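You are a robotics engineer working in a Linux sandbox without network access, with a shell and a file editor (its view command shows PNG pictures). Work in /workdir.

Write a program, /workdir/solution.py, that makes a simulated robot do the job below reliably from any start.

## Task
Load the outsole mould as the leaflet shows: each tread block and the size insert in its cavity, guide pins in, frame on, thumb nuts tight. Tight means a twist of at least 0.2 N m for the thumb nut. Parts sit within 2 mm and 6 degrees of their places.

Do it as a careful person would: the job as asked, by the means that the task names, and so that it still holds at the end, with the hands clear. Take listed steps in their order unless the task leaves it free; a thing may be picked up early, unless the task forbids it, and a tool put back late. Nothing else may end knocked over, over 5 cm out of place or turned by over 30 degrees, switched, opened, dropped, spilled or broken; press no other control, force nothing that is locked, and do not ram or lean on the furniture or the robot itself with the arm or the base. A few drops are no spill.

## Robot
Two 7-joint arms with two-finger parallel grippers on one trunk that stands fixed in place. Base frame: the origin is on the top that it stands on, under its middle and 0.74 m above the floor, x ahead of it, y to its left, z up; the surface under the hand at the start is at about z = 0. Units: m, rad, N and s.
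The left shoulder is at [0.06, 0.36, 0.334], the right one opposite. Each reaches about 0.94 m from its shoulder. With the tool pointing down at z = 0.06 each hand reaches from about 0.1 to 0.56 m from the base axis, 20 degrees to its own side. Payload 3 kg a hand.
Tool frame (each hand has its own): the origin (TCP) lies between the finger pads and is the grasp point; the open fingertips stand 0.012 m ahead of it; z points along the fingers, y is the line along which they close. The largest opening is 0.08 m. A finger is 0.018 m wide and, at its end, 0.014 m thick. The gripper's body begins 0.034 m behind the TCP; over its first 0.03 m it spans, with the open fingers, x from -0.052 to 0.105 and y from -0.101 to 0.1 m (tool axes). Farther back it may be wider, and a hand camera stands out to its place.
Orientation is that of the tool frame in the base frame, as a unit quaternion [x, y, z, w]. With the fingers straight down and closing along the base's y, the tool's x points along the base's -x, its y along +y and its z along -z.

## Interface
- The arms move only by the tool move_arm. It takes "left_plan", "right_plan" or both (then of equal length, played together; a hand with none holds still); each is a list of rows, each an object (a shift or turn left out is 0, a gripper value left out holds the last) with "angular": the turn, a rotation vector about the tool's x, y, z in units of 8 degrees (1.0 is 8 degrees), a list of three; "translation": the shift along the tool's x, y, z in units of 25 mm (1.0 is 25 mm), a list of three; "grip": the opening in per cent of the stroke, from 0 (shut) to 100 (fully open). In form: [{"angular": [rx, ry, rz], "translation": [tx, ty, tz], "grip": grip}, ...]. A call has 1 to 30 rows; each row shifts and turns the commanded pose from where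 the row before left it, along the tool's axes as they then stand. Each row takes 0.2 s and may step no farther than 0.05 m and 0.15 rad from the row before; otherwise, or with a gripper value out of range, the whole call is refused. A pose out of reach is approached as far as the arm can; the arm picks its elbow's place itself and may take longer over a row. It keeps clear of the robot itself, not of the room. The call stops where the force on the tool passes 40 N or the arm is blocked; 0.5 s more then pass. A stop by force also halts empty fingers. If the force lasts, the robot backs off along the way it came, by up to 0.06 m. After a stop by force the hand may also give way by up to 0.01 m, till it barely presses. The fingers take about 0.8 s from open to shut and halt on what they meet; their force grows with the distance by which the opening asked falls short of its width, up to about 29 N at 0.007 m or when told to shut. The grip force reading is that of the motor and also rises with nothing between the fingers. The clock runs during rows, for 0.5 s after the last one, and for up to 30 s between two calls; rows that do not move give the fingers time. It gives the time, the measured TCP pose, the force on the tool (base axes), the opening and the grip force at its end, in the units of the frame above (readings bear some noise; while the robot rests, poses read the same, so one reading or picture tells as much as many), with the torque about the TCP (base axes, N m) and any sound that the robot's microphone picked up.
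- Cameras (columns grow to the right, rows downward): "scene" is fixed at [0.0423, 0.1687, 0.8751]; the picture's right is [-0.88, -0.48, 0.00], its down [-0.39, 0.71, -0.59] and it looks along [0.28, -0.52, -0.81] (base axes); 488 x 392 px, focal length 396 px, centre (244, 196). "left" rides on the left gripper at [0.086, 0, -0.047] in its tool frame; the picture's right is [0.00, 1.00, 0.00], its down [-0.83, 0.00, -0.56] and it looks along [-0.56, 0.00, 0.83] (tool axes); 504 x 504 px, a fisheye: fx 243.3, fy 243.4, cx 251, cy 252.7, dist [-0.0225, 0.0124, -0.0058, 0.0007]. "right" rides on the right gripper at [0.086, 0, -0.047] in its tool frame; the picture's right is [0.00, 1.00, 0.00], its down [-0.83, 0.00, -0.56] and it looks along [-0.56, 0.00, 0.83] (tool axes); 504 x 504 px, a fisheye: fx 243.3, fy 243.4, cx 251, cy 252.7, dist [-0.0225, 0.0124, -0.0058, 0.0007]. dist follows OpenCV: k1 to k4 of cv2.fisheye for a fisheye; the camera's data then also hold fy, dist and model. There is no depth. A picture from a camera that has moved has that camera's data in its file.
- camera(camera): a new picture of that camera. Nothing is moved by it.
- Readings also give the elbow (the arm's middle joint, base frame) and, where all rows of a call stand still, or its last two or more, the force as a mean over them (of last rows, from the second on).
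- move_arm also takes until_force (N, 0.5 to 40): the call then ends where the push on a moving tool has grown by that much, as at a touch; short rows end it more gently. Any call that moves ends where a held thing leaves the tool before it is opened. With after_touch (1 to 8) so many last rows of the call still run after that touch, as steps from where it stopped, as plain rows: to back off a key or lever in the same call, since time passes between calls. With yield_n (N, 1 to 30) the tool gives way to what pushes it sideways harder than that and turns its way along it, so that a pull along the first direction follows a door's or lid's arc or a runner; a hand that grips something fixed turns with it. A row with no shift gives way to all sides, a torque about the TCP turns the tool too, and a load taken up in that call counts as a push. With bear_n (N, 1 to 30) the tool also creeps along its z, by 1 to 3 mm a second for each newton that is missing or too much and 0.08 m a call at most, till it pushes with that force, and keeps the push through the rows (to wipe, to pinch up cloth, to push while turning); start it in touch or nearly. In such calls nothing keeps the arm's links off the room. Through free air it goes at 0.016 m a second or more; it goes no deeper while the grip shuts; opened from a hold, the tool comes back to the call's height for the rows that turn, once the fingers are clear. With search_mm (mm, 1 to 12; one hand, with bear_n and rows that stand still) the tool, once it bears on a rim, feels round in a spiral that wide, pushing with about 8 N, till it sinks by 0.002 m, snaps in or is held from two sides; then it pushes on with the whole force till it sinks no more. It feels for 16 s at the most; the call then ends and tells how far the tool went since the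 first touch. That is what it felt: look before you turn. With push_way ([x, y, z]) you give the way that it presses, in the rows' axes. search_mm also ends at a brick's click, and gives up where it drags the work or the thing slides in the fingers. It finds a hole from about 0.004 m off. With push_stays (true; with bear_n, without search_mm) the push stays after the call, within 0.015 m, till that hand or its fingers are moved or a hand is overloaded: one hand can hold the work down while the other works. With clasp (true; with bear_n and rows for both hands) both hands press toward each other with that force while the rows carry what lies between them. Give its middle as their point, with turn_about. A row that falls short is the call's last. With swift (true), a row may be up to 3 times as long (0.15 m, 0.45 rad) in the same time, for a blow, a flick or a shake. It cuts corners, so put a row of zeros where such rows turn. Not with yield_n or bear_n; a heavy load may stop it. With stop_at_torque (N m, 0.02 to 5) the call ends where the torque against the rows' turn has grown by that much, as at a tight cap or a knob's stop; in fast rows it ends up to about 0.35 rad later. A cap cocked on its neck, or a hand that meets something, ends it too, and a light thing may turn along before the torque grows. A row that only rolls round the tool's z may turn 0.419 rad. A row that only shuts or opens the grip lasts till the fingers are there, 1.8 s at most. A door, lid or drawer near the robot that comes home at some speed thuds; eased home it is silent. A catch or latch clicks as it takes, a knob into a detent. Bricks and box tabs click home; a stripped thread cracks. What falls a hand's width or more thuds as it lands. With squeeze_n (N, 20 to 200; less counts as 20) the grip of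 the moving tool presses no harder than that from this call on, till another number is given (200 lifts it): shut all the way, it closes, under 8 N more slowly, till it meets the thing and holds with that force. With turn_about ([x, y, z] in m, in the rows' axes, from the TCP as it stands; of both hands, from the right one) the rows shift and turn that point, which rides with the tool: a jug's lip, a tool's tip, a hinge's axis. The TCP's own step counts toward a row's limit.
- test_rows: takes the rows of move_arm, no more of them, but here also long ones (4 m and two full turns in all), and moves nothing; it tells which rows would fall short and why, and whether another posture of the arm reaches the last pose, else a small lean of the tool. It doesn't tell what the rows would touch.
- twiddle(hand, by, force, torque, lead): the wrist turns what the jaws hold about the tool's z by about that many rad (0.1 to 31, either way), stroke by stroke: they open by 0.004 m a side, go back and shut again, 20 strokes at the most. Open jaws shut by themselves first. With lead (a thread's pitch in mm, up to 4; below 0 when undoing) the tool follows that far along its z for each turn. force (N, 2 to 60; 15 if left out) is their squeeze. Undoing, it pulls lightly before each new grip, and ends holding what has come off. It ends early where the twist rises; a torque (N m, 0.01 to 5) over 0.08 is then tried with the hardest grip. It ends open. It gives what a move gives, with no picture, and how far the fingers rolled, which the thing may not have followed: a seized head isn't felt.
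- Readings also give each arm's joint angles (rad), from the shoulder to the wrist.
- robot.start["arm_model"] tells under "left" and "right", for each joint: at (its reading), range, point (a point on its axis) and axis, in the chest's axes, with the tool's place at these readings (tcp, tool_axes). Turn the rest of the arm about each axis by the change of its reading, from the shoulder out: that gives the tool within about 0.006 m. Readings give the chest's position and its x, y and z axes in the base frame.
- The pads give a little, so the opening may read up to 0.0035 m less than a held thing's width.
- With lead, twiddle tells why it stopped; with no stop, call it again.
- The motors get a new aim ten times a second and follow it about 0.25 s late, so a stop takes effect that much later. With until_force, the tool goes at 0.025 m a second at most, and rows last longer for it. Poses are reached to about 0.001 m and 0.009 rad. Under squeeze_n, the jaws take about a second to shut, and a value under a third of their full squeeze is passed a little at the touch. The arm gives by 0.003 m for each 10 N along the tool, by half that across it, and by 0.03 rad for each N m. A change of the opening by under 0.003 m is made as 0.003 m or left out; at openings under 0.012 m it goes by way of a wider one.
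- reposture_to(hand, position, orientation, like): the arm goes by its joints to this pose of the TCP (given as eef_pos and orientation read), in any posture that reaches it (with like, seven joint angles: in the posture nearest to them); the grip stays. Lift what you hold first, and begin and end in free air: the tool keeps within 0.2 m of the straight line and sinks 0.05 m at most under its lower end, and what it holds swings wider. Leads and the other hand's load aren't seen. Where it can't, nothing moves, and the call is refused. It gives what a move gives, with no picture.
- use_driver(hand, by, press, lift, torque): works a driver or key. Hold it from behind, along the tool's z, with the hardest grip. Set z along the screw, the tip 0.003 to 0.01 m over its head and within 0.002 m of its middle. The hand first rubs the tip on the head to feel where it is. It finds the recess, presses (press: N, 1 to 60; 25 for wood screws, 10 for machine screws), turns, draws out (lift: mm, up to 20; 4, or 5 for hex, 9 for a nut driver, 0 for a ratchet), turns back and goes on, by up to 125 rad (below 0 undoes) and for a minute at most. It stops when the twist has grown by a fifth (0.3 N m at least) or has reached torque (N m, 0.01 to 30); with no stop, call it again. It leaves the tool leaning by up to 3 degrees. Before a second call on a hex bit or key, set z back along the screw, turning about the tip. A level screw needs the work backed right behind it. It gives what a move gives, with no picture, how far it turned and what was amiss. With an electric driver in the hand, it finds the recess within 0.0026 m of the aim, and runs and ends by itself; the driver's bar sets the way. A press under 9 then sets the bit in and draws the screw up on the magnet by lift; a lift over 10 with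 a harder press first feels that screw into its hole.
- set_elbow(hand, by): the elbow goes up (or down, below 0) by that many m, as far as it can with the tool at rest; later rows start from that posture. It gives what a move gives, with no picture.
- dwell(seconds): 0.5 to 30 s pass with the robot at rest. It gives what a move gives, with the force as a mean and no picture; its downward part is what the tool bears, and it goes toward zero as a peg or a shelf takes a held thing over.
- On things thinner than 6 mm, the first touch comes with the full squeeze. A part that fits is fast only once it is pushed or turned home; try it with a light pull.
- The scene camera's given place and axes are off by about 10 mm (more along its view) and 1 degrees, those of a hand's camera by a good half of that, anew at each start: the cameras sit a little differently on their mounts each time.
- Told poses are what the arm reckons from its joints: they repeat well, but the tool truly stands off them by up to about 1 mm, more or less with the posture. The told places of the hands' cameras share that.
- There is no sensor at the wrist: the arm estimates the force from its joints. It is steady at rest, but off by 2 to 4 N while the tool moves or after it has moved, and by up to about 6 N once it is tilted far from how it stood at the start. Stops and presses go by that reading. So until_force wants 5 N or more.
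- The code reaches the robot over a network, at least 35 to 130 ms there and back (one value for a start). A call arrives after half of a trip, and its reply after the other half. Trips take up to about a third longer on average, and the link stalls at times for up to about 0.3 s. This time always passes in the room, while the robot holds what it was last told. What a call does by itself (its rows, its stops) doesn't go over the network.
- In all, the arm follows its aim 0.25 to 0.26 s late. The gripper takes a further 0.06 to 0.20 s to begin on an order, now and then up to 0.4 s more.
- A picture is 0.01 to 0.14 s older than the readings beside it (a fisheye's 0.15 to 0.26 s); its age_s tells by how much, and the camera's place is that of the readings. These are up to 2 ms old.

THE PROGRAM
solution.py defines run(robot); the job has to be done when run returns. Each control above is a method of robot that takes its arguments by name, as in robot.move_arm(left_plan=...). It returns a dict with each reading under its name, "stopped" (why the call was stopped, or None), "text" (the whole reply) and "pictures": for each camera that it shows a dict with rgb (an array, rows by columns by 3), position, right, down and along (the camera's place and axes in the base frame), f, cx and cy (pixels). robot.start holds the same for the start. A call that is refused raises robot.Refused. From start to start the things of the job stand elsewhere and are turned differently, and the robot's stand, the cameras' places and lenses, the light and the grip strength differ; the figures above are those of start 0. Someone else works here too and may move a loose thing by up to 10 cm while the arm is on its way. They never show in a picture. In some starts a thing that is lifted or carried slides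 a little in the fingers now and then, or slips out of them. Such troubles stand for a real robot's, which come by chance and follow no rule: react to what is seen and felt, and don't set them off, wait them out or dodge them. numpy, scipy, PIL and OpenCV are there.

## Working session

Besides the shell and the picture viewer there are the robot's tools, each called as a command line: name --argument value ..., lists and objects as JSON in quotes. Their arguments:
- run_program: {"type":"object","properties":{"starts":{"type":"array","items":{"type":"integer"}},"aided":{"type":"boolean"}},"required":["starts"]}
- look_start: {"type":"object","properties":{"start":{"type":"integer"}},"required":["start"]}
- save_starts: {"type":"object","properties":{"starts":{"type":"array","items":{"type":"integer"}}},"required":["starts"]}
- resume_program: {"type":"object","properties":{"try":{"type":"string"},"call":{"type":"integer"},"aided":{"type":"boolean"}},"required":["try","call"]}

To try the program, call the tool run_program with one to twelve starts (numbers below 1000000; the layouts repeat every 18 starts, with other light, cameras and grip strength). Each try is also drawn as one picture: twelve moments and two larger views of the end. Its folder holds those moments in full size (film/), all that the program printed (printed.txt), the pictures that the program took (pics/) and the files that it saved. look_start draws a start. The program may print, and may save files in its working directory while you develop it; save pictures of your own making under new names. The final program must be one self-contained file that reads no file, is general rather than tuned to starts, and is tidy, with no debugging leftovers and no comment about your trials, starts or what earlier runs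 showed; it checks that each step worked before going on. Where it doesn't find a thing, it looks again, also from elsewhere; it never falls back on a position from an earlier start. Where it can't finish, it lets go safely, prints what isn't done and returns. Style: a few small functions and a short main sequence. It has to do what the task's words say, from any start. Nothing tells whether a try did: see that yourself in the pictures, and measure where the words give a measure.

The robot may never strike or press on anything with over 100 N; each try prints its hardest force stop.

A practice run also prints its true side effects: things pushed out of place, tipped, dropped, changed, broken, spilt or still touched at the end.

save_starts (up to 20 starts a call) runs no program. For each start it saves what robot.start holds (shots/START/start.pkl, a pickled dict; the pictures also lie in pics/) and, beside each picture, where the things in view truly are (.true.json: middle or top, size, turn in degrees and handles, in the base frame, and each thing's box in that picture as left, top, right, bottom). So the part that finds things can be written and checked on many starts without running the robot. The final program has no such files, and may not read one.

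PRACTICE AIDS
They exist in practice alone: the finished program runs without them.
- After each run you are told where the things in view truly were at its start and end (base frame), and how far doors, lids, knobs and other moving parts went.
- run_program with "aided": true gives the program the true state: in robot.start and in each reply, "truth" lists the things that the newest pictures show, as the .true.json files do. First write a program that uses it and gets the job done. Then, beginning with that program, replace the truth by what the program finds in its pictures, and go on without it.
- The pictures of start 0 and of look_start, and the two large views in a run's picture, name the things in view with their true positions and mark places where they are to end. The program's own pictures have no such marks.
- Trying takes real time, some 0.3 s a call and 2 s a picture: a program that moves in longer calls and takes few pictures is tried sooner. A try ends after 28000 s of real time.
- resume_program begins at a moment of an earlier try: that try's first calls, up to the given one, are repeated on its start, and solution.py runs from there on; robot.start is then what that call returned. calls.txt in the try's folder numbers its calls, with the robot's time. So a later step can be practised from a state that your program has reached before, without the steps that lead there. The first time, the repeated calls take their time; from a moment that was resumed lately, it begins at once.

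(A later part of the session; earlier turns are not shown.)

```bash
cd /workdir && wc -l src/*.py && cat build.sh && cat src/z_main.py
```

```text
   182 src/a_geometry.py
   105 src/b_parts.py
   270 src/c_vision.py
   368 src/d_arms.py
   191 src/e_cell.py
   186 src/f_search.py
   257 src/g_handling.py
   220 src/h_moves.py
   112 src/i_frame.py
    14 src/y_debug.py
   106 src/z_main.py
  2011 total
#!/bin/bash
# build.sh [main-file]: dev build (src + recording harness);  build.sh final: the self-contained file
cd /workdir
if [ "$1" = final ]; then cat src/[a-y]_*.py src/z_main.py | grep -v '#DBG' > solution.py; exit; fi
cat src/[a-y]_*.py ${1:-src/z_main.py} > dev/main.py
cat > solution.py <<'S'
import sys
sys.path.insert(0,'/workdir/dev')
from harness import run
S


# ---------------------------------------------------------------- the job

def move_on(cell, part, ways, cramped):
    """Move a part to its place if one of the ways can take it there, else to a free spot; tells whether it could."""
    direct = ways and upright(part.pose) and not cramped and direct_plan(cell, part, part.pose, ways, ways[0][0] + 2.5)
    plan = direct or relay_plan(cell, part, ways, cramped)
    if plan:
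        arm, hold, begin, end = plan
        print('  ', 'direct' if direct else 'relay', part.name, arm.name, 'tilt', round(slant(begin.at @ hold.tool @ DOWN)), round(slant(end.at @ hold.tool @ DOWN)), 'slant', round(slant(begin.at)), round(slant(end.at)), 'width', round(hold.width * 1000), f'{hold.cost:.1f} {begin.cost:.1f} {end.cost:.1f}', end.sweep or '')  #DBG
        take(cell, part, arm, hold, begin)
        (set_aside if not direct else start_thread if part in cell.nuts else insert)(cell, arm, end)
    return bool(plan)


def neighbours(cell, part, point):
    """The other loose parts close to a point, nearest first."""
    loose = [(np.linalg.norm(other.middle - point), other) for other in cell.fillings + cell.nuts
             if other is not part and other.pose is not None and not other.done]
    return [other for distance, other in sorted(loose, key=lambda near: near[0]) if distance < 0.1]


def advance(cell, part):
    """Make one move toward loading a part; loose parts that lie on the mould or in the way go first."""
    if part.turned:
        return tighten(cell, part)
    strays = [other for other in cell.parts if other not in (part, cell.frame) and not other.done and cell.on_mould(other)]
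    part = strays[0] if strays else part
    if not strays and part in cell.fillings + cell.pins:
        fell_home(cell, part)
    find(cell, part)
    if part is cell.frame:
        return load_frame(cell)
    if part.done or strays and not cell.on_mould(part):
        return
    ways = () if strays else finishes(cell, part)
    crowded = part.middle if ways or strays else apply(cell.mould, part.place[:3, 3])
    movers = [(part, ways)] * bool(ways or strays) + [(other, ()) for other in neighbours(cell, part, crowded)]
    if not any(move_on(cell, *mover, cramped) for mover in movers for cramped in (False, True)):
        part.lose()
        raise Trouble("it is out of reach")


def let_go(cell, arm):
    """Put down what a hand holds: on a free spot if it can get there, else on whatever is below it."""
    if arm.load and arm.load.part is not cell.frame:
        for end in itertools.islice(landings(cell, arm.load.part, arm, arm.load.hold, 3), 0, 30, 10):
            with contextlib.suppress(Trouble):
                if arm.load:
                    set_aside(cell, arm, end)
    if arm.load:
        part, _, held = arm.load
        with contextlib.suppress(Trouble):
            arm.feel(shift(z=-part.solid.lowest(arm.aim @ held)) @ arm.aim, step=0.005)
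        part.lose(apply(arm.tool @ held, part.solid.centre))
    if arm.load or arm.gap > 3 * MM and arm.reading("grasp_force") > 8:
        arm.grip(arm.gap + SPREAD)


def load(cell, part):
    """Bring a part to its place, with fresh tries where something goes wrong."""
    for _ in range(30):
        mark(cell, part.name)  #DBG
        try:
            advance(cell, part)
        except Trouble as trouble:
            print(f"{part.name}: {trouble}")
            for arm in cell.arms:
                let_go(cell, arm)
        if part.done or part.stuck:
            break
    if not part.done:
        raise Trouble(f"the {part.name} could not be loaded")


def stand_clear(cell):
    for arm in (cell.active, cell.active.other):
        with contextlib.suppress(Trouble):
            let_go(cell, arm)
            arm.travel(arm.rest)
            arm.grip(STROKE)


def carry_on(cell):  #DBG
    try:  #DBG
        for part in cell.parts:  #DBG
            if not part.done: load(cell, part)  #DBG
    except Trouble as trouble:  #DBG
        print(f"Stopped: {trouble}.")  #DBG
    stand_clear(cell)  #DBG
    print("Not done:", ", ".join(part.name for part in cell.parts if not part.done) or "nothing")  #DBG
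def run(robot):
    cell = Cell(robot)
    try:
        find_mould(cell)
        for arm in cell.arms[::-1]:
            calibrate(cell, arm)
        survey(cell)
        for part in cell.parts:
            load(cell, part)
    except Trouble as trouble:
        print(f"Stopped: {trouble}.")
    mark(cell, 'end')  #DBG
    stand_clear(cell)
    print("Not done:", ", ".join(part.name for part in cell.parts if not part.done) or "nothing")
```

```bash
cd /workdir && cat src/g_handling.py
```

```text
# ---------------------------------------------------------------- planning how to hold and move a part

TILTS = (0, 15, -12, 28, -22, 38, 48)
TOPPLE = 30


class Hold(NamedTuple):
    """A way to grip a part: the tool's pose in the part's frame, the width gripped and how poor a way it is.

    Where shutting the fingers draws the part over, `outcome` is the hold that this ends in."""
    tool: np.ndarray
    width: float
    cost: float
    outcome: tuple = None


def hand_pose(point, yaw, tilt):
    """The tool at a point, fingers down but for a tilt about the closing line (camera up when above 0)."""
    return shift(*point) @ turn(Z, yaw) @ DOWN @ turn(Y, tilt)


def touching(T, point):
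    """The tool turned as at T with the lowest spot of its shut fingertips on a point."""
    tips = apply(T, FINGERTIPS)
    return shift(*point - tips[tips[:, 2] < tips[:, 2].min() + 1.5 * MM].mean(0)) @ T


def hold_on(part, floor, yaw, tilt, aside=0.0):
    """A grip from the top, with the fingertips above a floor and aside by a share of the way to the part's end."""
    points = np.vstack([part.solid.corners, part.solid.points])
    x, y, _ = (points[points[:, 2] > floor] @ turn(Z, yaw)[:3, :3]).T
    along = (x.min() + x.max()) / 2 + aside * (np.ptp(x) / 2 - 2 * MM)
    waist, y = np.ptp(y[abs(x - along) < 4 * MM]), y[abs(x - along) < 9 * MM]
    dip = 5 * MM * np.cos(np.radians(tilt)) + 9 * MM * np.sin(np.radians(abs(tilt)))
    T = turn(Z, yaw) @ hand_pose((along, (y.min() + y.max()) / 2, floor + dip), 0, tilt) @ shift(z=-7 * MM)
    cost = 0.3 * (np.ptp(y) > np.ptp(x) + MM) + 0.6 * (yaw % 90 > 0) + abs(tilt) / 25
    return Hold(T, np.ptp(y), cost + abs(aside) * (9 - 8 * waist / np.ptp(y)))


def holds(part, yaw_step=90):
    """The ways to grip a part from its top, best first; only square ones serve to put it in its place."""
    ways = itertools.product(range(0, 360, 360 if part.round else yaw_step), TILTS)
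    return sorted((hold_on(part, part.floor, *way) for way in ways), key=lambda hold: hold.cost)


def cramped_holds(part):
    """Grips for a tight corner: near the part's end, or begun off centre with the fingers wide open."""
    ways = itertools.product((part.floor, 3 * MM), range(0, 360, 360 if part.round else 8), range(-28, 61, 8),
                             (0, 0.5, -0.5, 0.8, -0.8, 1, -1))
    return [Hold(hold.tool @ shift(y=by), hold.width + 2 * abs(by), hold.cost + abs(by) / 0.02, hold)
            for hold in (hold_on(part, *way) for way in ways) if hold.width < STROKE - SPREAD
            for by in np.array([0, -0.5, 0.5]) * (STROKE - SPREAD - hold.width)]


def alike(part, T):
    """The poses that are as good as T."""
    return [T @ turn(Z, yaw) for yaw in range(0, 360, 20 if part.round and upright(T) else 360)]


class Reach(NamedTuple):
    """A way to a part: its cost, the part's pose, and the tool's pose and the posture where the approach begins."""
    cost: float = np.inf
    at: np.ndarray = None
    hover: np.ndarray = None
    posture: np.ndarray = None
    sweep: float = 0


def cheapest(*ways):
    return min(ways, key=lambda way: way[0])


def reach(cell, arm, part, hold, poses, lift=LIFT):
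    """The best way for an arm to hold a part at one of the poses."""
    best = Reach()
    for at in poses:
        T = at @ hold.tool
        room = cell.clearance(T, hold.width + SPREAD, part)
        if room < 0.5 * MM or not np.isfinite(arm.posture_for([T])[0]):
            continue
        near = shift(z=lift) @ T
        outward = unit(min((T[:3, 3] * [1, 1, 0] - foot for foot in (0, arm.chain.foot, arm.other.chain.foot)), key=np.linalg.norm))
        for extra, hover in ((0, near @ shift(z=-0.05)), (0.3, shift(*0.045 * outward + 0.02 * Z) @ near)):
            cost, q = arm.posture_for([hover, near, T])
            best = cheapest(best, Reach(cost + extra + 0.6 * MM / room, at, hover, q))
            if cost < 1:
                break
    return best


def turning(cell, arm, part, hold):
    """The best way for an arm to hold a nut on its stud with room to turn it to and fro."""
    poses = [cell.mould @ part.place @ turn(Z, -yaw) for yaw in range(0, 720, 15)]
    free = 2 * [cell.clearance(at @ hold.tool, hold.width + SPREAD, part) > 0.5 * MM
                and np.isfinite(arm.posture_for([at @ hold.tool])[0]) for at in poses[:24]]
    best = Reach()
    for steps in (12, 9, 6, 3):
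        for first in range(0, 24, 1 + steps // 6):
            if all(free[first:first + steps + 1]) and 4 / steps < best.cost:
                near = shift(z=LIFT) @ poses[first] @ hold.tool
                stroke = [at @ hold.tool for at in poses[first:first + steps:2] + [poses[first + steps]]]
                cost, q = arm.posture_for([near @ shift(z=-0.05), near] + stroke)
                best = cheapest(best, Reach(cost + 4 / steps, poses[first], near @ shift(z=-0.05), q, 15 * steps))
    return best


def finishes(cell, part):
    """The arms and holds that can set a part in its place, cheapest first: cost, arm, hold, reach."""
    ways = []
    for hold, arm in itertools.product(holds(part), cell.arms):
        if hold.cost < min([way[0] for way in ways], default=np.inf) + (0 if part in cell.nuts else 1):
            goal = cell.mould @ part.place
            end = turning(cell, arm, part, hold) if part in cell.nuts else reach(cell, arm, part, hold, alike(part, goal))
            ways.append((hold.cost + end.cost, arm, hold, end))
    return sorted((way for way in ways if np.isfinite(way[0])), key=lambda way: way[0])


def direct_plan(cell, part, start, ways, limit):
    """The best plan under a cost limit that takes a part from a pose to its place: cost, arm, hold, both reaches."""
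    best = (limit,)
    for cost, arm, hold, end in ways:
        if cost + 0.4 < best[0]:
            begin = reach(cell, arm, part, hold, alike(part, start))
            best = cheapest(best, (cost + begin.cost + 0.2 * (arm is not cell.active), arm, hold, begin, end))
    return best[1:]


def set_down(part, tool):
    """The most upright pose in which a part, held with the tool at a pose in its frame, can be left at the origin."""
    poses = DOWN @ turn(Y, np.arange(-28, 69 if part.colour == "steel" else 61)) @ inv(tool)
    T = poses[poses[:, 2, 2].argmax()]
    if part.colour == "steel" and slant(T) > 4:
        T = poses[abs(poses[:, 2, 2]).argmin()]
    hand = (hand_balls(T @ tool, 0) @ [0, 0, 1, -1]).min()
    return shift(*-apply(T, part.solid.centre) * [1, 1, 0] - min(part.solid.lowest(T), hand - 3.5 * MM) * Z) @ T


def odd_holds(part, at, cramped):
    """The ways to grip a part that is not upright; the cheap ones let it be turned far toward upright."""
    axis, core, points, found = at[:3, 2], apply(at, part.core), apply(at, part.solid.points), []
    highest = points[:, 2].max() - 5 * MM if cramped else core[2] - 2 * MM
    for yaw, tilt, rise, aside in itertools.product(range(0, 360, 10 if cramped else 30), (-25, -22, -15, 0, 15, 30, 45),
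                                                    *(((0, 4, 8, 13, 19), (0, 8, -8)) if cramped else ((0, 4, 8), (0,)))):
        T = hand_pose(core, np.degrees(np.arctan2(axis[1], axis[0])) + yaw, tilt) @ shift(aside * MM, 0, -3 * MM)
        tips = (hand_balls(T, 0) @ [0, 0, 1, -1])[:16].min()
        raise_by = max(points[:, 2].min() + 0.6 * MM - tips, 0) + rise * MM
        T = shift(z=raise_by) @ T
        x, y, z = apply(inv(T), points).T
        between = (abs(x) < 9 * MM) & (z < 12 * MM)
        if between.any() and tips + raise_by < highest and np.ptp(y[between]) < STROKE - SPREAD:
            x, y, z = x[between], y[between], z[between]
            tool = inv(at) @ T @ shift(y=(y.min() + y.max()) / 2)
            gain = (slant(at) - slant(set_down(part, tool))) / min(slant(at), 80)
            skew = abs(np.sin(np.radians(2 * yaw))) * np.hypot(*axis[:2])
            cost = 3 * (1 - gain) + skew + abs(tilt) / 200 + rise / 6
            found.append(Hold(tool, np.ptp(y), cost / (1 + 2 * cramped) + abs(aside) / 8 + cramped * squint(x, y, z) / (2 * MM)))
    return found


def squint(x, y, z):
    """How far the spots at which two pads would touch some points (in the tool's axes) are from facing each other."""
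    one, other = (np.column_stack([x, z])[abs(y - side) < 1 * MM] for side in (y.min(), y.max()))
    return np.linalg.norm(one[:, None] - other, axis=-1).min()


def grips(part, at, cramped=False):
    """The ways to lift a part from a pose, however it then sits in the fingers, best first: hold, turnover."""
    if upright(at):
        found = [(hold, np.eye(4)) for hold in (cramped_holds(part) if cramped else holds(part, 15))]
    else:
        found = [(hold, over) for over in part.turnovers for hold in odd_holds(part, at @ over, cramped)]
    return sorted(found, key=lambda grip: grip[0].cost)


def pickups(cell, part, at, options):
    """The arms and those of the grips that can lift a part from a pose, cheapest first: cost, arm, hold, reach."""
    ways = []
    for (hold, over), arm in itertools.product(options, cell.arms):
        if hold.cost < min([way[0] for way in ways], default=np.inf) + 0.6:
            begin = reach(cell, arm, part, hold, alike(part, at @ over))
            ways += [(hold.cost + begin.cost, arm, hold, begin)] * bool(np.isfinite(begin.cost))
    return sorted(ways, key=lambda way: way[0])


def free_spots(cell, part):
    """Places on the table with room round them, away from where the part lies but on its way to the mould."""
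    spots = apply(cell.mould, np.array([(u, v, 0.01) for u in np.arange(-0.36, 0.37, 0.03) for v in np.arange(-0.15, 0.2, 0.03)]))
    pieces = cell.pieces() + NEIGHBOURS.placed(cell.mould) + (FRAME.placed(cell.frame.pose) if cell.frame.pose is not None else [])
    room = np.array([piece_gaps(pieces, np.append(spot, 0)[None]).min() for spot in spots])
    goal = apply(cell.mould, part.place[:3, 3])
    way = np.linalg.norm(spots - part.middle, axis=1) + np.linalg.norm(spots - goal, axis=1) - 4 * room.clip(0, 0.08)
    return [spots[i] * [1, 1, 0] for i in np.argsort(way) if room[i] > 0.045]


def landings(cell, part, arm, hold, limit):
    """The reaches under a cost limit by which an arm can set a held part down on a free spot."""
    lying = set_down(part, hold.tool)
    for spot, yaw in itertools.product(free_spots(cell, part)[:60], range(0, 360, 45)):
        end = reach(cell, arm, part, hold, [shift(*spot) @ turn(Z, yaw) @ lying])
        if end.cost < limit:
            yield end


def relay_plan(cell, part, ways, cramped):
    """A plan that moves a part to a free spot, if possible a handy one for its next move: arm, hold, both reaches."""
    starts = pickups(cell, part, part.pose, grips(part, part.pose, cramped))[:6]
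    for slack, (_, arm, hold, begin) in itertools.product((1.2, 2.5, np.inf), starts):
        lying = set_down(part, (hold.outcome or hold).tool)
        further = grips(part, lying)[:6] if slant(lying) > TOPPLE else []
        for end in landings(cell, part, arm, hold.outcome or hold, slack + 0.5):
            if further:
                handy = any(way[3].cost < slack for way in pickups(cell, part, end.at, further))
            else:
                handy = not ways or direct_plan(cell, part, level(end.at), ways, ways[0][0] + slack + 0.2)
            if handy or slack == np.inf:
                return arm, hold, begin, end
    return ()


def hooks(cell, part, way):
    """A sample of the ways to set the shut fingertips behind a part that is to be pushed some way, best first."""
    heights, pieces = apply(part.pose, part.solid.corners)[:, 2], part.solid.placed(part.pose)
    yaws, tilts, rolls, rises = cell.rng.uniform((0, -28, -40, 0), (360, 60, 40, np.ptp(heights) - 7 * MM), (6000, 4)).T
    costs = abs(tilts) / 50 + abs(rolls) / 25 + rises / 0.03 + abs(np.sin(2 * (np.radians(yaws) - np.arctan2(*way[1::-1])))) / 2
    for cost, yaw, tilt, roll, rise in sorted(zip(costs, yaws, tilts, rolls, rises)):
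        T = touching(hand_pose((0, 0, 0), yaw, tilt) @ turn(X, roll), np.append(part.middle[:2], heights.min() + 3 * MM + rise))
        while (gap := piece_gaps(pieces, hand_balls(T, 0)).min()) < 2 * MM:
            T = shift(*(gap - 3.5 * MM) * unit(way)) @ T
        yield Hold(inv(part.pose) @ T, -SPREAD, cost)


def ways_out(cell, part):
    """The shifts over the table that bring a part to where it can be gripped."""
    pieces, options = cell.pieces(part), grips(part, part.pose)[::2]
    outline = np.pad(apply(part.pose, part.solid.corners), ((0, 0), (0, 1)))
    for step in raised(circle(0.01, corners=24), 0):
        room = np.array([piece_gaps(pieces, outline + np.append(step * i, 0)).min() for i in range(8)])
        steps = np.cumprod(room[1:] > min(room[0], 0) - MM).sum()
        yield from itertools.islice((step * i for i in range(3, steps + 1, 2)
                                     if pickups(cell, part, shift(*step * i) @ part.pose, options)), 1)


def push_plan(cell, part, shifts):
    """The best plan that pushes a part by one of the shifts: arm, hold, both reaches."""
    best = (np.inf,)
    for by in shifts:
        for hold in itertools.takewhile(lambda hold: hold.cost + 1.5 < best[0], hooks(cell, part, by)):
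            for arm in cell.arms:
                begin = reach(cell, arm, part, hold, [part.pose])
                end = reach(cell, arm, part, hold, [shift(*by) @ part.pose]) if np.isfinite(begin.cost) else begin
                if np.isfinite(end.cost):
                    strain, q = arm.posture_for([begin.hover, begin.at @ hold.tool, end.at @ hold.tool, end.hover])
                    best = cheapest(best, (hold.cost + begin.cost + strain, arm, hold, begin._replace(posture=q), end))
        print('   push', (by[:2] * 1000).round(), round(best[0], 1))  #DBG
    return best[1:]
```

```bash
cd /workdir && cat src/h_moves.py src/i_frame.py
```

```text
# ---------------------------------------------------------------- picking up and setting down

PITCH, THREAD, TIGHT, GIVE = 1.3 * MM, 8 * MM, 0.45, 0.05 * MM


def confirm(cell, part, at, view):
    """The exact pose of a part that a close view should show at a pose; notes it if it lies otherwise."""
    middle = apply(at, part.solid.centre)
    view = view.behind(cell.pieces(part), middle, 0.04)
    stand = cell.stand_under(part, middle)
    if stand is not None and upright(at):
        share, T, seen = in_stand(part, stand, view)
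        T = pose(at[:3, :3], T[:3, 3])
    else:
        _, T, _ = trace(part, [at], [view], lattice(1, 5, 5, 0) * MM, 1)[0]
        share, T, seen = settle(part, T, [view], (3, 3, 0.5, 0.5, 0.5, 0 if part.round and upright(at) else 3))
    flat = slant(at) < 3 and not part.round
    if flat:
        rival = recognise(cell.kin(part.colour), middle + (10 * MM - part.solid.centre[2]) * Z, view)
        share, T, seen = rival if rival[0] > share + 0.08 else (share, T, seen)
    print(f'   confirm {seen.name} {share:.2f}', fmt(inv(at) @ T), truth_of(part, T))  #DBG
    part.lose()
    there = seen is part and share > 0.35 and np.all(np.less(apart(at, T), (0.0045 + 0.003 * (stand is not None), 6)))
    if there or flat and upright(T) and share > 0.7:
        assign(cell, seen, T)
    if not there:
        raise Trouble("it is not where it was seen")
    return T


def grasp(part, arm, hold, at):
    """Lower the open fingers round a part at a pose and shut them on it."""
    T, final = at @ hold.tool, hold.outcome or hold
    part.lose()
    arm.move(shift(z=LIFT) @ T, rest=2, gap=hold.width + SPREAD)
    width = arm.grip(0) if arm.feel(T, step=0.004) < 2.5 * MM else 0
    print(f'   grip {width * 1000:.1f} of {final.width * 1000:.1f}', fmt(inv(T) @ arm.tool))  #DBG
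    if not max(0.5 * final.width, 4 * MM) < width < final.width + 4 * MM:
        arm.grip(hold.width + SPREAD)
        arm.shun(T)
        raise Trouble("it is not between the fingers")
    held = inv(arm.tool) @ T @ inv(final.tool)
    held[1, 3] = inv(final.tool)[1, 3]
    arm.load = Load(part, final, held)


def take(cell, part, arm, hold, begin):
    """Go to a part, look at it once more and grip it."""
    cell.use(arm)
    arm.approach(begin.posture)
    if arm.gap < hold.width + SPREAD - 2 * MM:
        arm.grip(hold.width + SPREAD)
    at = confirm(cell, part, begin.at, arm.look())
    if cell.clearance(at @ hold.tool, hold.width + SPREAD, part) < -0.5 * MM:
        raise Trouble("the fingers have no room there")
    grasp(part, arm, hold, at)


def set_aside(cell, arm, end):
    """Set the held part down on the table."""
    part, hold, held = arm.load
    arm.approach(end.posture)
    T = end.at @ inv(held)
    arm.move(shift(z=LIFT) @ T, shift(z=0.01) @ T)
    arm.feel(T, beyond=1 * MM)
    arm.grip(hold.width + SPREAD)
    part.pose = level(end.at)
    if slant(end.at) > TOPPLE:
        part.lose(apply(end.at, part.solid.centre))


def line_up(cell, arm, end):
    """Bring the hand above a place; gives that place as the arm reckons it, by a look at the mould or frame."""
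    arm.approach(end.posture)
    view = arm.look()
    solid, T = (FRAME, cell.frame.pose) if cell.frame.done else (MOULD, cell.mould)
    things = [(other.solid, other.pose) for other in cell.parts if (other.done or other.turned) and other is not cell.frame]
    things += [(arm.load.part.solid, view.tool @ arm.load.pose)] if arm.load else []
    view.screens += [piece for other, at in things for piece in other.placed(at)]
    seen, share = fit(solid, T, [view], (1.5, 1.5, 1, 0.2, 0.2, 0.5), (3, 2, 1.5))
    print(f'   mould {share:.2f}', fmt(inv(T) @ seen))  #DBG
    return seen @ inv(T) @ end.at if share > 0.4 else end.at


def probes(arm, goal):
    """The tool's poses that put its load at a goal: as it was gripped, then as if it had slid between the pads."""
    T = goal @ inv(arm.load.pose)
    return [shift(*slide * MM * np.cross(T[:3, 1], Z)) @ T for slide in (0, 2.5, -2.5, 5, -5)]


def height_over(arm, T, point):
    """Press the shut fingertips, turned as at T, on a point; gives how far above it they meet something."""
    T = touching(T, point)
    above = max(arm.aim[2, 3] - T[2, 3], 0.009)
    arm.move(shift(z=T[2, 3] + above - arm.aim[2, 3]) @ arm.aim, shift(z=above) @ T, step=0.02, rest=1)
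    arm.grip(0)
    return arm.feel(T, beyond=3 * MM, step=0.0015)


def seated(part, arm, goal, tool):
    """Feel whether the top of a part stands as high as it does in its place."""
    height = height_over(arm, tool, apply(goal, part.top * Z))
    print(f'   height {height * 1000:.1f} tilt {slant(tool @ DOWN):.0f}', arm.reading('force'), truth_of(part, goal))  #DBG
    return abs(height) < 2 * MM


def fell_home(cell, part):
    """Feel whether a part that was lost above its place has dropped into it."""
    goal = cell.mould @ part.place
    if part.pose is None and part.last is not None and np.linalg.norm((part.last - goal[:3, 3])[:2]) < 0.03:
        for _, arm, hold, end in finishes(cell, part)[:1]:
            cell.use(arm)
            arm.approach(end.posture)
            if seated(part, arm, end.at, end.at @ hold.tool):
                part.pose, part.done = end.at, True


def insert(cell, arm, end):
    """Set the held part into its place in the mould; takes it up again if it does not sit."""
    part, hold, _ = arm.load
    goal, depth = line_up(cell, arm, end), PLATE_TOP - part.place[2, 3]
    tries = probes(arm, goal)
    arm.move(shift(z=LIFT) @ tries[0])
    for T in tries:
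        arm.move(shift(z=depth + 7 * MM) @ T, step=0.02)
        height = arm.feel(T, beyond=2 * MM)
        print(f'   down {height * 1000:.1f}', fmt(inv(goal) @ arm.tool @ arm.load.pose), arm.reading('force'), truth_of(part, goal))  #DBG
        if height < 0.4 * depth:
            break
        arm.move(shift(z=depth + 7 * MM) @ T)
    else:
        raise Trouble("it does not go in")
    arm.grip(hold.width + SPREAD)
    part.lose(apply(goal, part.solid.centre))
    if not seated(part, arm, goal, T):
        arm.move(shift(z=0.01) @ arm.aim)
        grasp(part, arm, hold, shift(z=max(height, 0)) @ T @ inv(hold.tool))
        raise Trouble("it does not sit in its place")
    part.pose, part.done = end.at, True


def stroke(arm, goal, tool, start, stop, height, by=15, **options):
    """Turn the tool round a stud from one angle to another (degrees, clockwise)."""
    angles = np.linspace(start, stop, int(np.ceil(abs(stop - start) / by)) + 1)
    return arm.move(*(shift(z=height) @ goal @ turn(Z, -angle) @ tool for angle in angles[1:]), **options)


def start_thread(cell, arm, end):
    """Set the held nut on its stud and turn it till it resists a light pull."""
    nut, hold, _ = arm.load
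    goal = line_up(cell, arm, end)
    tries = probes(arm, goal)
    arm.move(shift(z=LIFT) @ tries[0])
    for T in tries:
        arm.move(shift(z=THREAD + 6 * MM) @ T, step=0.02)
        arm.feel(shift(z=THREAD) @ T, beyond=1.5 * MM)
        print('   down', fmt(inv(goal) @ arm.tool @ arm.load.pose), arm.reading('force'), truth_of(arm.load.part, goal))  #DBG
        stroke(arm, goal, inv(goal) @ T, 0, end.sweep, THREAD - 1.5 * MM)
        low = arm.tool[2, 3]
        arm.move(shift(z=5.5 * MM) @ arm.aim, step=0.002)
        print('   pull', round((arm.tool[2, 3] - low) * 1000, 1), arm.reading('force'), truth_of(arm.load.part, goal))  #DBG
        if arm.tool[2, 3] - low < 2.5 * MM:
            nut.pose, nut.turned = end.at, end.sweep
            arm.move(shift(z=-4.5 * MM) @ arm.aim)
            arm.grip(hold.width + SPREAD)
            stroke(arm, goal, hold.tool, end.sweep, 0, LIFT)
            return
        stroke(arm, goal, inv(goal) @ T, end.sweep, 0, THREAD + 6 * MM)
    raise Trouble("it does not take the thread")


def creep(arm, goal, tool, sweep):
    """Turn a nut bit by bit till the wrist meets the torque or the fingers ride over its knurls: angle, whether so."""
    gap = arm.gap
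    for angle in range(15, sweep + 1, 15):
        stopped = stroke(arm, goal, tool, angle - 15, angle, 0, by=5, stop_at_torque=TIGHT)
        print('   creep', angle, stopped, round((arm.gap - gap) * 1000, 1), fmt(inv(goal @ turn(Z, -angle) @ tool) @ arm.tool), arm.reading('force'), arm.reading('ft_torque')[2])  #DBG
        if stopped or abs(arm.gap - gap) > 0.7 * MM:
            return angle, True
    return angle, False


def run_down(nut, arm, goal, hold, sweep):
    """Turn a nut stroke by stroke till it holds firm in three grips running; gives the last angle."""
    firm = 0
    while firm < 3:
        height = max(THREAD - 1.5 * MM - PITCH * nut.turned / 360, 0)
        arm.grip(0)
        if height > 0:
            angle = sweep
            stroke(arm, goal, hold.tool, 0, sweep, height)
            print('   stroke', round(arm.gap * 1000, 1), fmt(inv(shift(z=height) @ goal @ turn(Z, -angle) @ hold.tool) @ arm.tool), arm.reading('force'), arm.reading('ft_torque')[2])  #DBG
            goal = shift(*GIVE * arm.reading("force").clip(-12, 12) * (X + Y)) @ goal
        else:
            angle, holds_firm = creep(arm, goal, hold.tool, sweep)
            firm = (firm + 1) * holds_firm
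        nut.turned += angle
        arm.grip(hold.width + SPREAD)
        if nut.turned > 12 * 360:
            nut.stuck = True
            raise Trouble("it does not come tight")
        if firm < 3:
            stroke(arm, goal, hold.tool, angle, 0, max(height - PITCH * sweep / 360, 0), rest=2)
    print('   tight after', nut.turned)  #DBG
    return angle


def tighten(cell, nut):
    """Turn a nut that is on its stud tight, and feel that it has come down on the frame."""
    for _, arm, hold, end in finishes(cell, nut)[:1]:
        cell.use(arm)
        goal = line_up(cell, arm, end)
        arm.move(shift(z=LIFT) @ goal @ hold.tool, rest=2, gap=hold.width + SPREAD)
        arm.feel(shift(z=max(THREAD - 1.5 * MM - PITCH * nut.turned / 360, 0)) @ goal @ hold.tool, step=0.004)
        angle = run_down(nut, arm, goal, hold, end.sweep)
        nut.done = seated(nut, arm, goal, goal @ turn(Z, -angle) @ hold.tool)
    if not nut.done:
        raise Trouble("it is not down on the frame")


# ---------------------------------------------------------------- the frame, carried with both hands

END_RAILS = np.array([(-141.7, 0.1, 1.5), (141.5, 4.5, 1.5)]) * MM
RAIL_WIDTH, CARRY_HEIGHT, FRAME_DROPS = 27 * MM, 0.062, (3.5 * MM, 13.5 * MM)


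def move_both(cell, targets, step=0.02, rest=0, **stops):
    """Move both tools straight to their targets, in step with each other."""
    count = max(len(rows_between(arm.aim, T, step)) for arm, T in zip(cell.arms, targets))
    plans = {f"{arm.name}_plan": rows_between(arm.aim, T, step, count) + [{}] * rest for arm, T in zip(cell.arms, targets)}
    for arm, T in zip(cell.arms, targets):
        arm.aim = T
    return cell.call("move_arm", **plans, **stops)


def grip_both(cell, gap):
    for arm in cell.arms:
        arm.load = None
    cell.call("move_arm", **{f"{arm.name}_plan": [{"grip": 100 * gap / STROKE}] for arm in cell.arms})


def carry(cell, T, **options):
    """Move the held frame to a pose."""
    return move_both(cell, [T @ inv(arm.load.pose) for arm in cell.arms], **options)


def frame_way(start, goal):
    """The frame's poses from where it is lifted to above its place."""
    first, last = level(start, max(CARRY_HEIGHT, start[2, 3] + 0.02)), level(goal, CARRY_HEIGHT)
    six = as_six(inv(first) @ last)
    return [first @ nudge(six * share) for share in np.linspace(0, 1, 2 + int(max(abs(six[5]) / 0.2, np.linalg.norm(six[:3]) / 0.05)))]


def frame_plan(cell):
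    """For each arm, the tool's pose on its end of the frame and its posture above that end."""
    start, goal = cell.frame.pose, cell.mould @ cell.frame.place
    way = [shift(z=0.07) @ start, start, *frame_way(start, goal), shift(z=0.01) @ goal]
    tools = [[(shift(*rail + 9 * MM * np.sin(np.radians(tilt)) * Z) @ hand_pose((0, 0, 0), yaw, tilt) @ shift(z=-0.012), tilt / 80)
              for yaw in (90, 270) for tilt in (0, 15, 27, 34, 42)] for rail in END_RAILS]
    best = (np.inf,)
    for (tool, poor), (other, other_poor) in itertools.product(*tools):
        if poor + other_poor < best[0] and min(cell.clearance(start @ T, RAIL_WIDTH + SPREAD, cell.frame) for T in (tool, other)) > 0:
            cost, path = cell.arms[0].postures_for([T @ tool for T in way])
            if path is not None:
                other_cost, other_path = cell.arms[1].postures_for([T @ other for T in way], path)
                if other_path is not None:
                    best = cheapest(best, (cost + other_cost + poor + other_poor, (tool, other), (path[0], other_path[0])))
    print('   frame plan', best[0], [(round(heading(T)), round(slant(T @ DOWN))) for T in best[1]] if len(best) > 1 else None)  #DBG
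    if len(best) == 1:
        raise Trouble("it is out of reach")
    return best[1:]


def take_frame(cell):
    """Grip the frame by both its ends; gives the pose from which it is taken."""
    frame, start = cell.frame, cell.frame.pose
    tools, postures = frame_plan(cell)
    cell.use(cell.arms[0])
    for arm, q in zip(cell.arms, postures):
        arm.approach(q)
    grip_both(cell, RAIL_WIDTH + SPREAD)
    fits = [fit(FRAME, start, [arm.look()], (3, 3, 0.5, 0.3, 0.3, 1)) for arm in cell.arms]
    for T, share in fits:  #DBG
        print(f'   frame {share:.2f}', fmt(inv(start) @ T))  #DBG
    frame.lose()
    if any(share < 0.5 or apart(T, start)[0] > 0.006 for T, share in fits):
        raise Trouble("it is not where it was seen")
    grips = [T @ tool for (T, _), tool in zip(fits, tools)]
    move_both(cell, [shift(z=LIFT) @ T for T in grips])
    if all(arm.feel(T, step=0.004) < 2.5 * MM for arm, T in zip(cell.arms, grips)):
        grip_both(cell, 0)
    print('   gaps', [arm.gap for arm in cell.arms], [arm.reading('force') for arm in cell.arms])  #DBG
    if any(abs(arm.gap - RAIL_WIDTH) > 4 * MM for arm in cell.arms):
        grip_both(cell, RAIL_WIDTH + SPREAD)
        raise Trouble("it is not between the fingers")
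    for arm, tool in zip(cell.arms, tools):
        arm.load = Load(frame, Hold(tool, RAIL_WIDTH, 0), inv(tool))
    return start


def load_frame(cell):
    """Carry the frame over the guide pins and let it down on them; puts it back if it does not go on."""
    frame, goal = cell.frame, cell.mould @ cell.frame.place
    start = take_frame(cell)
    way = frame_way(start, goal)
    for T in way + [shift(z=0.034) @ goal]:
        carry(cell, T)
    carry(cell, shift(z=FRAME_DROPS[1]) @ goal, step=0.0015, until_force=TOUCH)
    heights = [(arm.tool @ arm.load.pose)[2, 3] - goal[2, 3] for arm in cell.arms]
    print('   down', np.multiply(heights, 1000), [fmt(inv(goal) @ arm.tool @ arm.load.pose) for arm in cell.arms], [arm.reading('force') for arm in cell.arms])  #DBG
    if max(heights) > FRAME_DROPS[1] + 6 * MM:
        for T in way[::-1] + [shift(z=8 * MM) @ start]:
            carry(cell, T)
        carry(cell, start, step=0.002, until_force=TOUCH)
        grip_both(cell, RAIL_WIDTH + SPREAD)
        frame.pose = start
        raise Trouble("it does not go over the pins")
    carry(cell, goal @ shift(*END_RAILS[1] * X + FRAME_DROPS[1] * Z) @ turn(Y, -2) @ shift(*-END_RAILS[1] * X),
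          step=0.0015, until_force=TOUCH)
    tools = [goal @ arm.load.hold.tool for arm in cell.arms]
    for arm in cell.arms:
        arm.grip(RAIL_WIDTH + 6 * MM)
    frame.lose(goal[:3, 3])
    for _ in range(3):
        heights = [height_over(arm, T, apply(goal, rail * (X + Y) + frame.top * Z)) for arm, T, rail in zip(cell.arms, tools, END_RAILS)]
        print('   heights', np.multiply(heights, 1000), truth_of(frame, goal))  #DBG
        if max(np.abs(heights)) < 2 * MM:
            frame.pose, frame.done = goal, True
            return
    raise Trouble("it does not lie flat on the mould")
```

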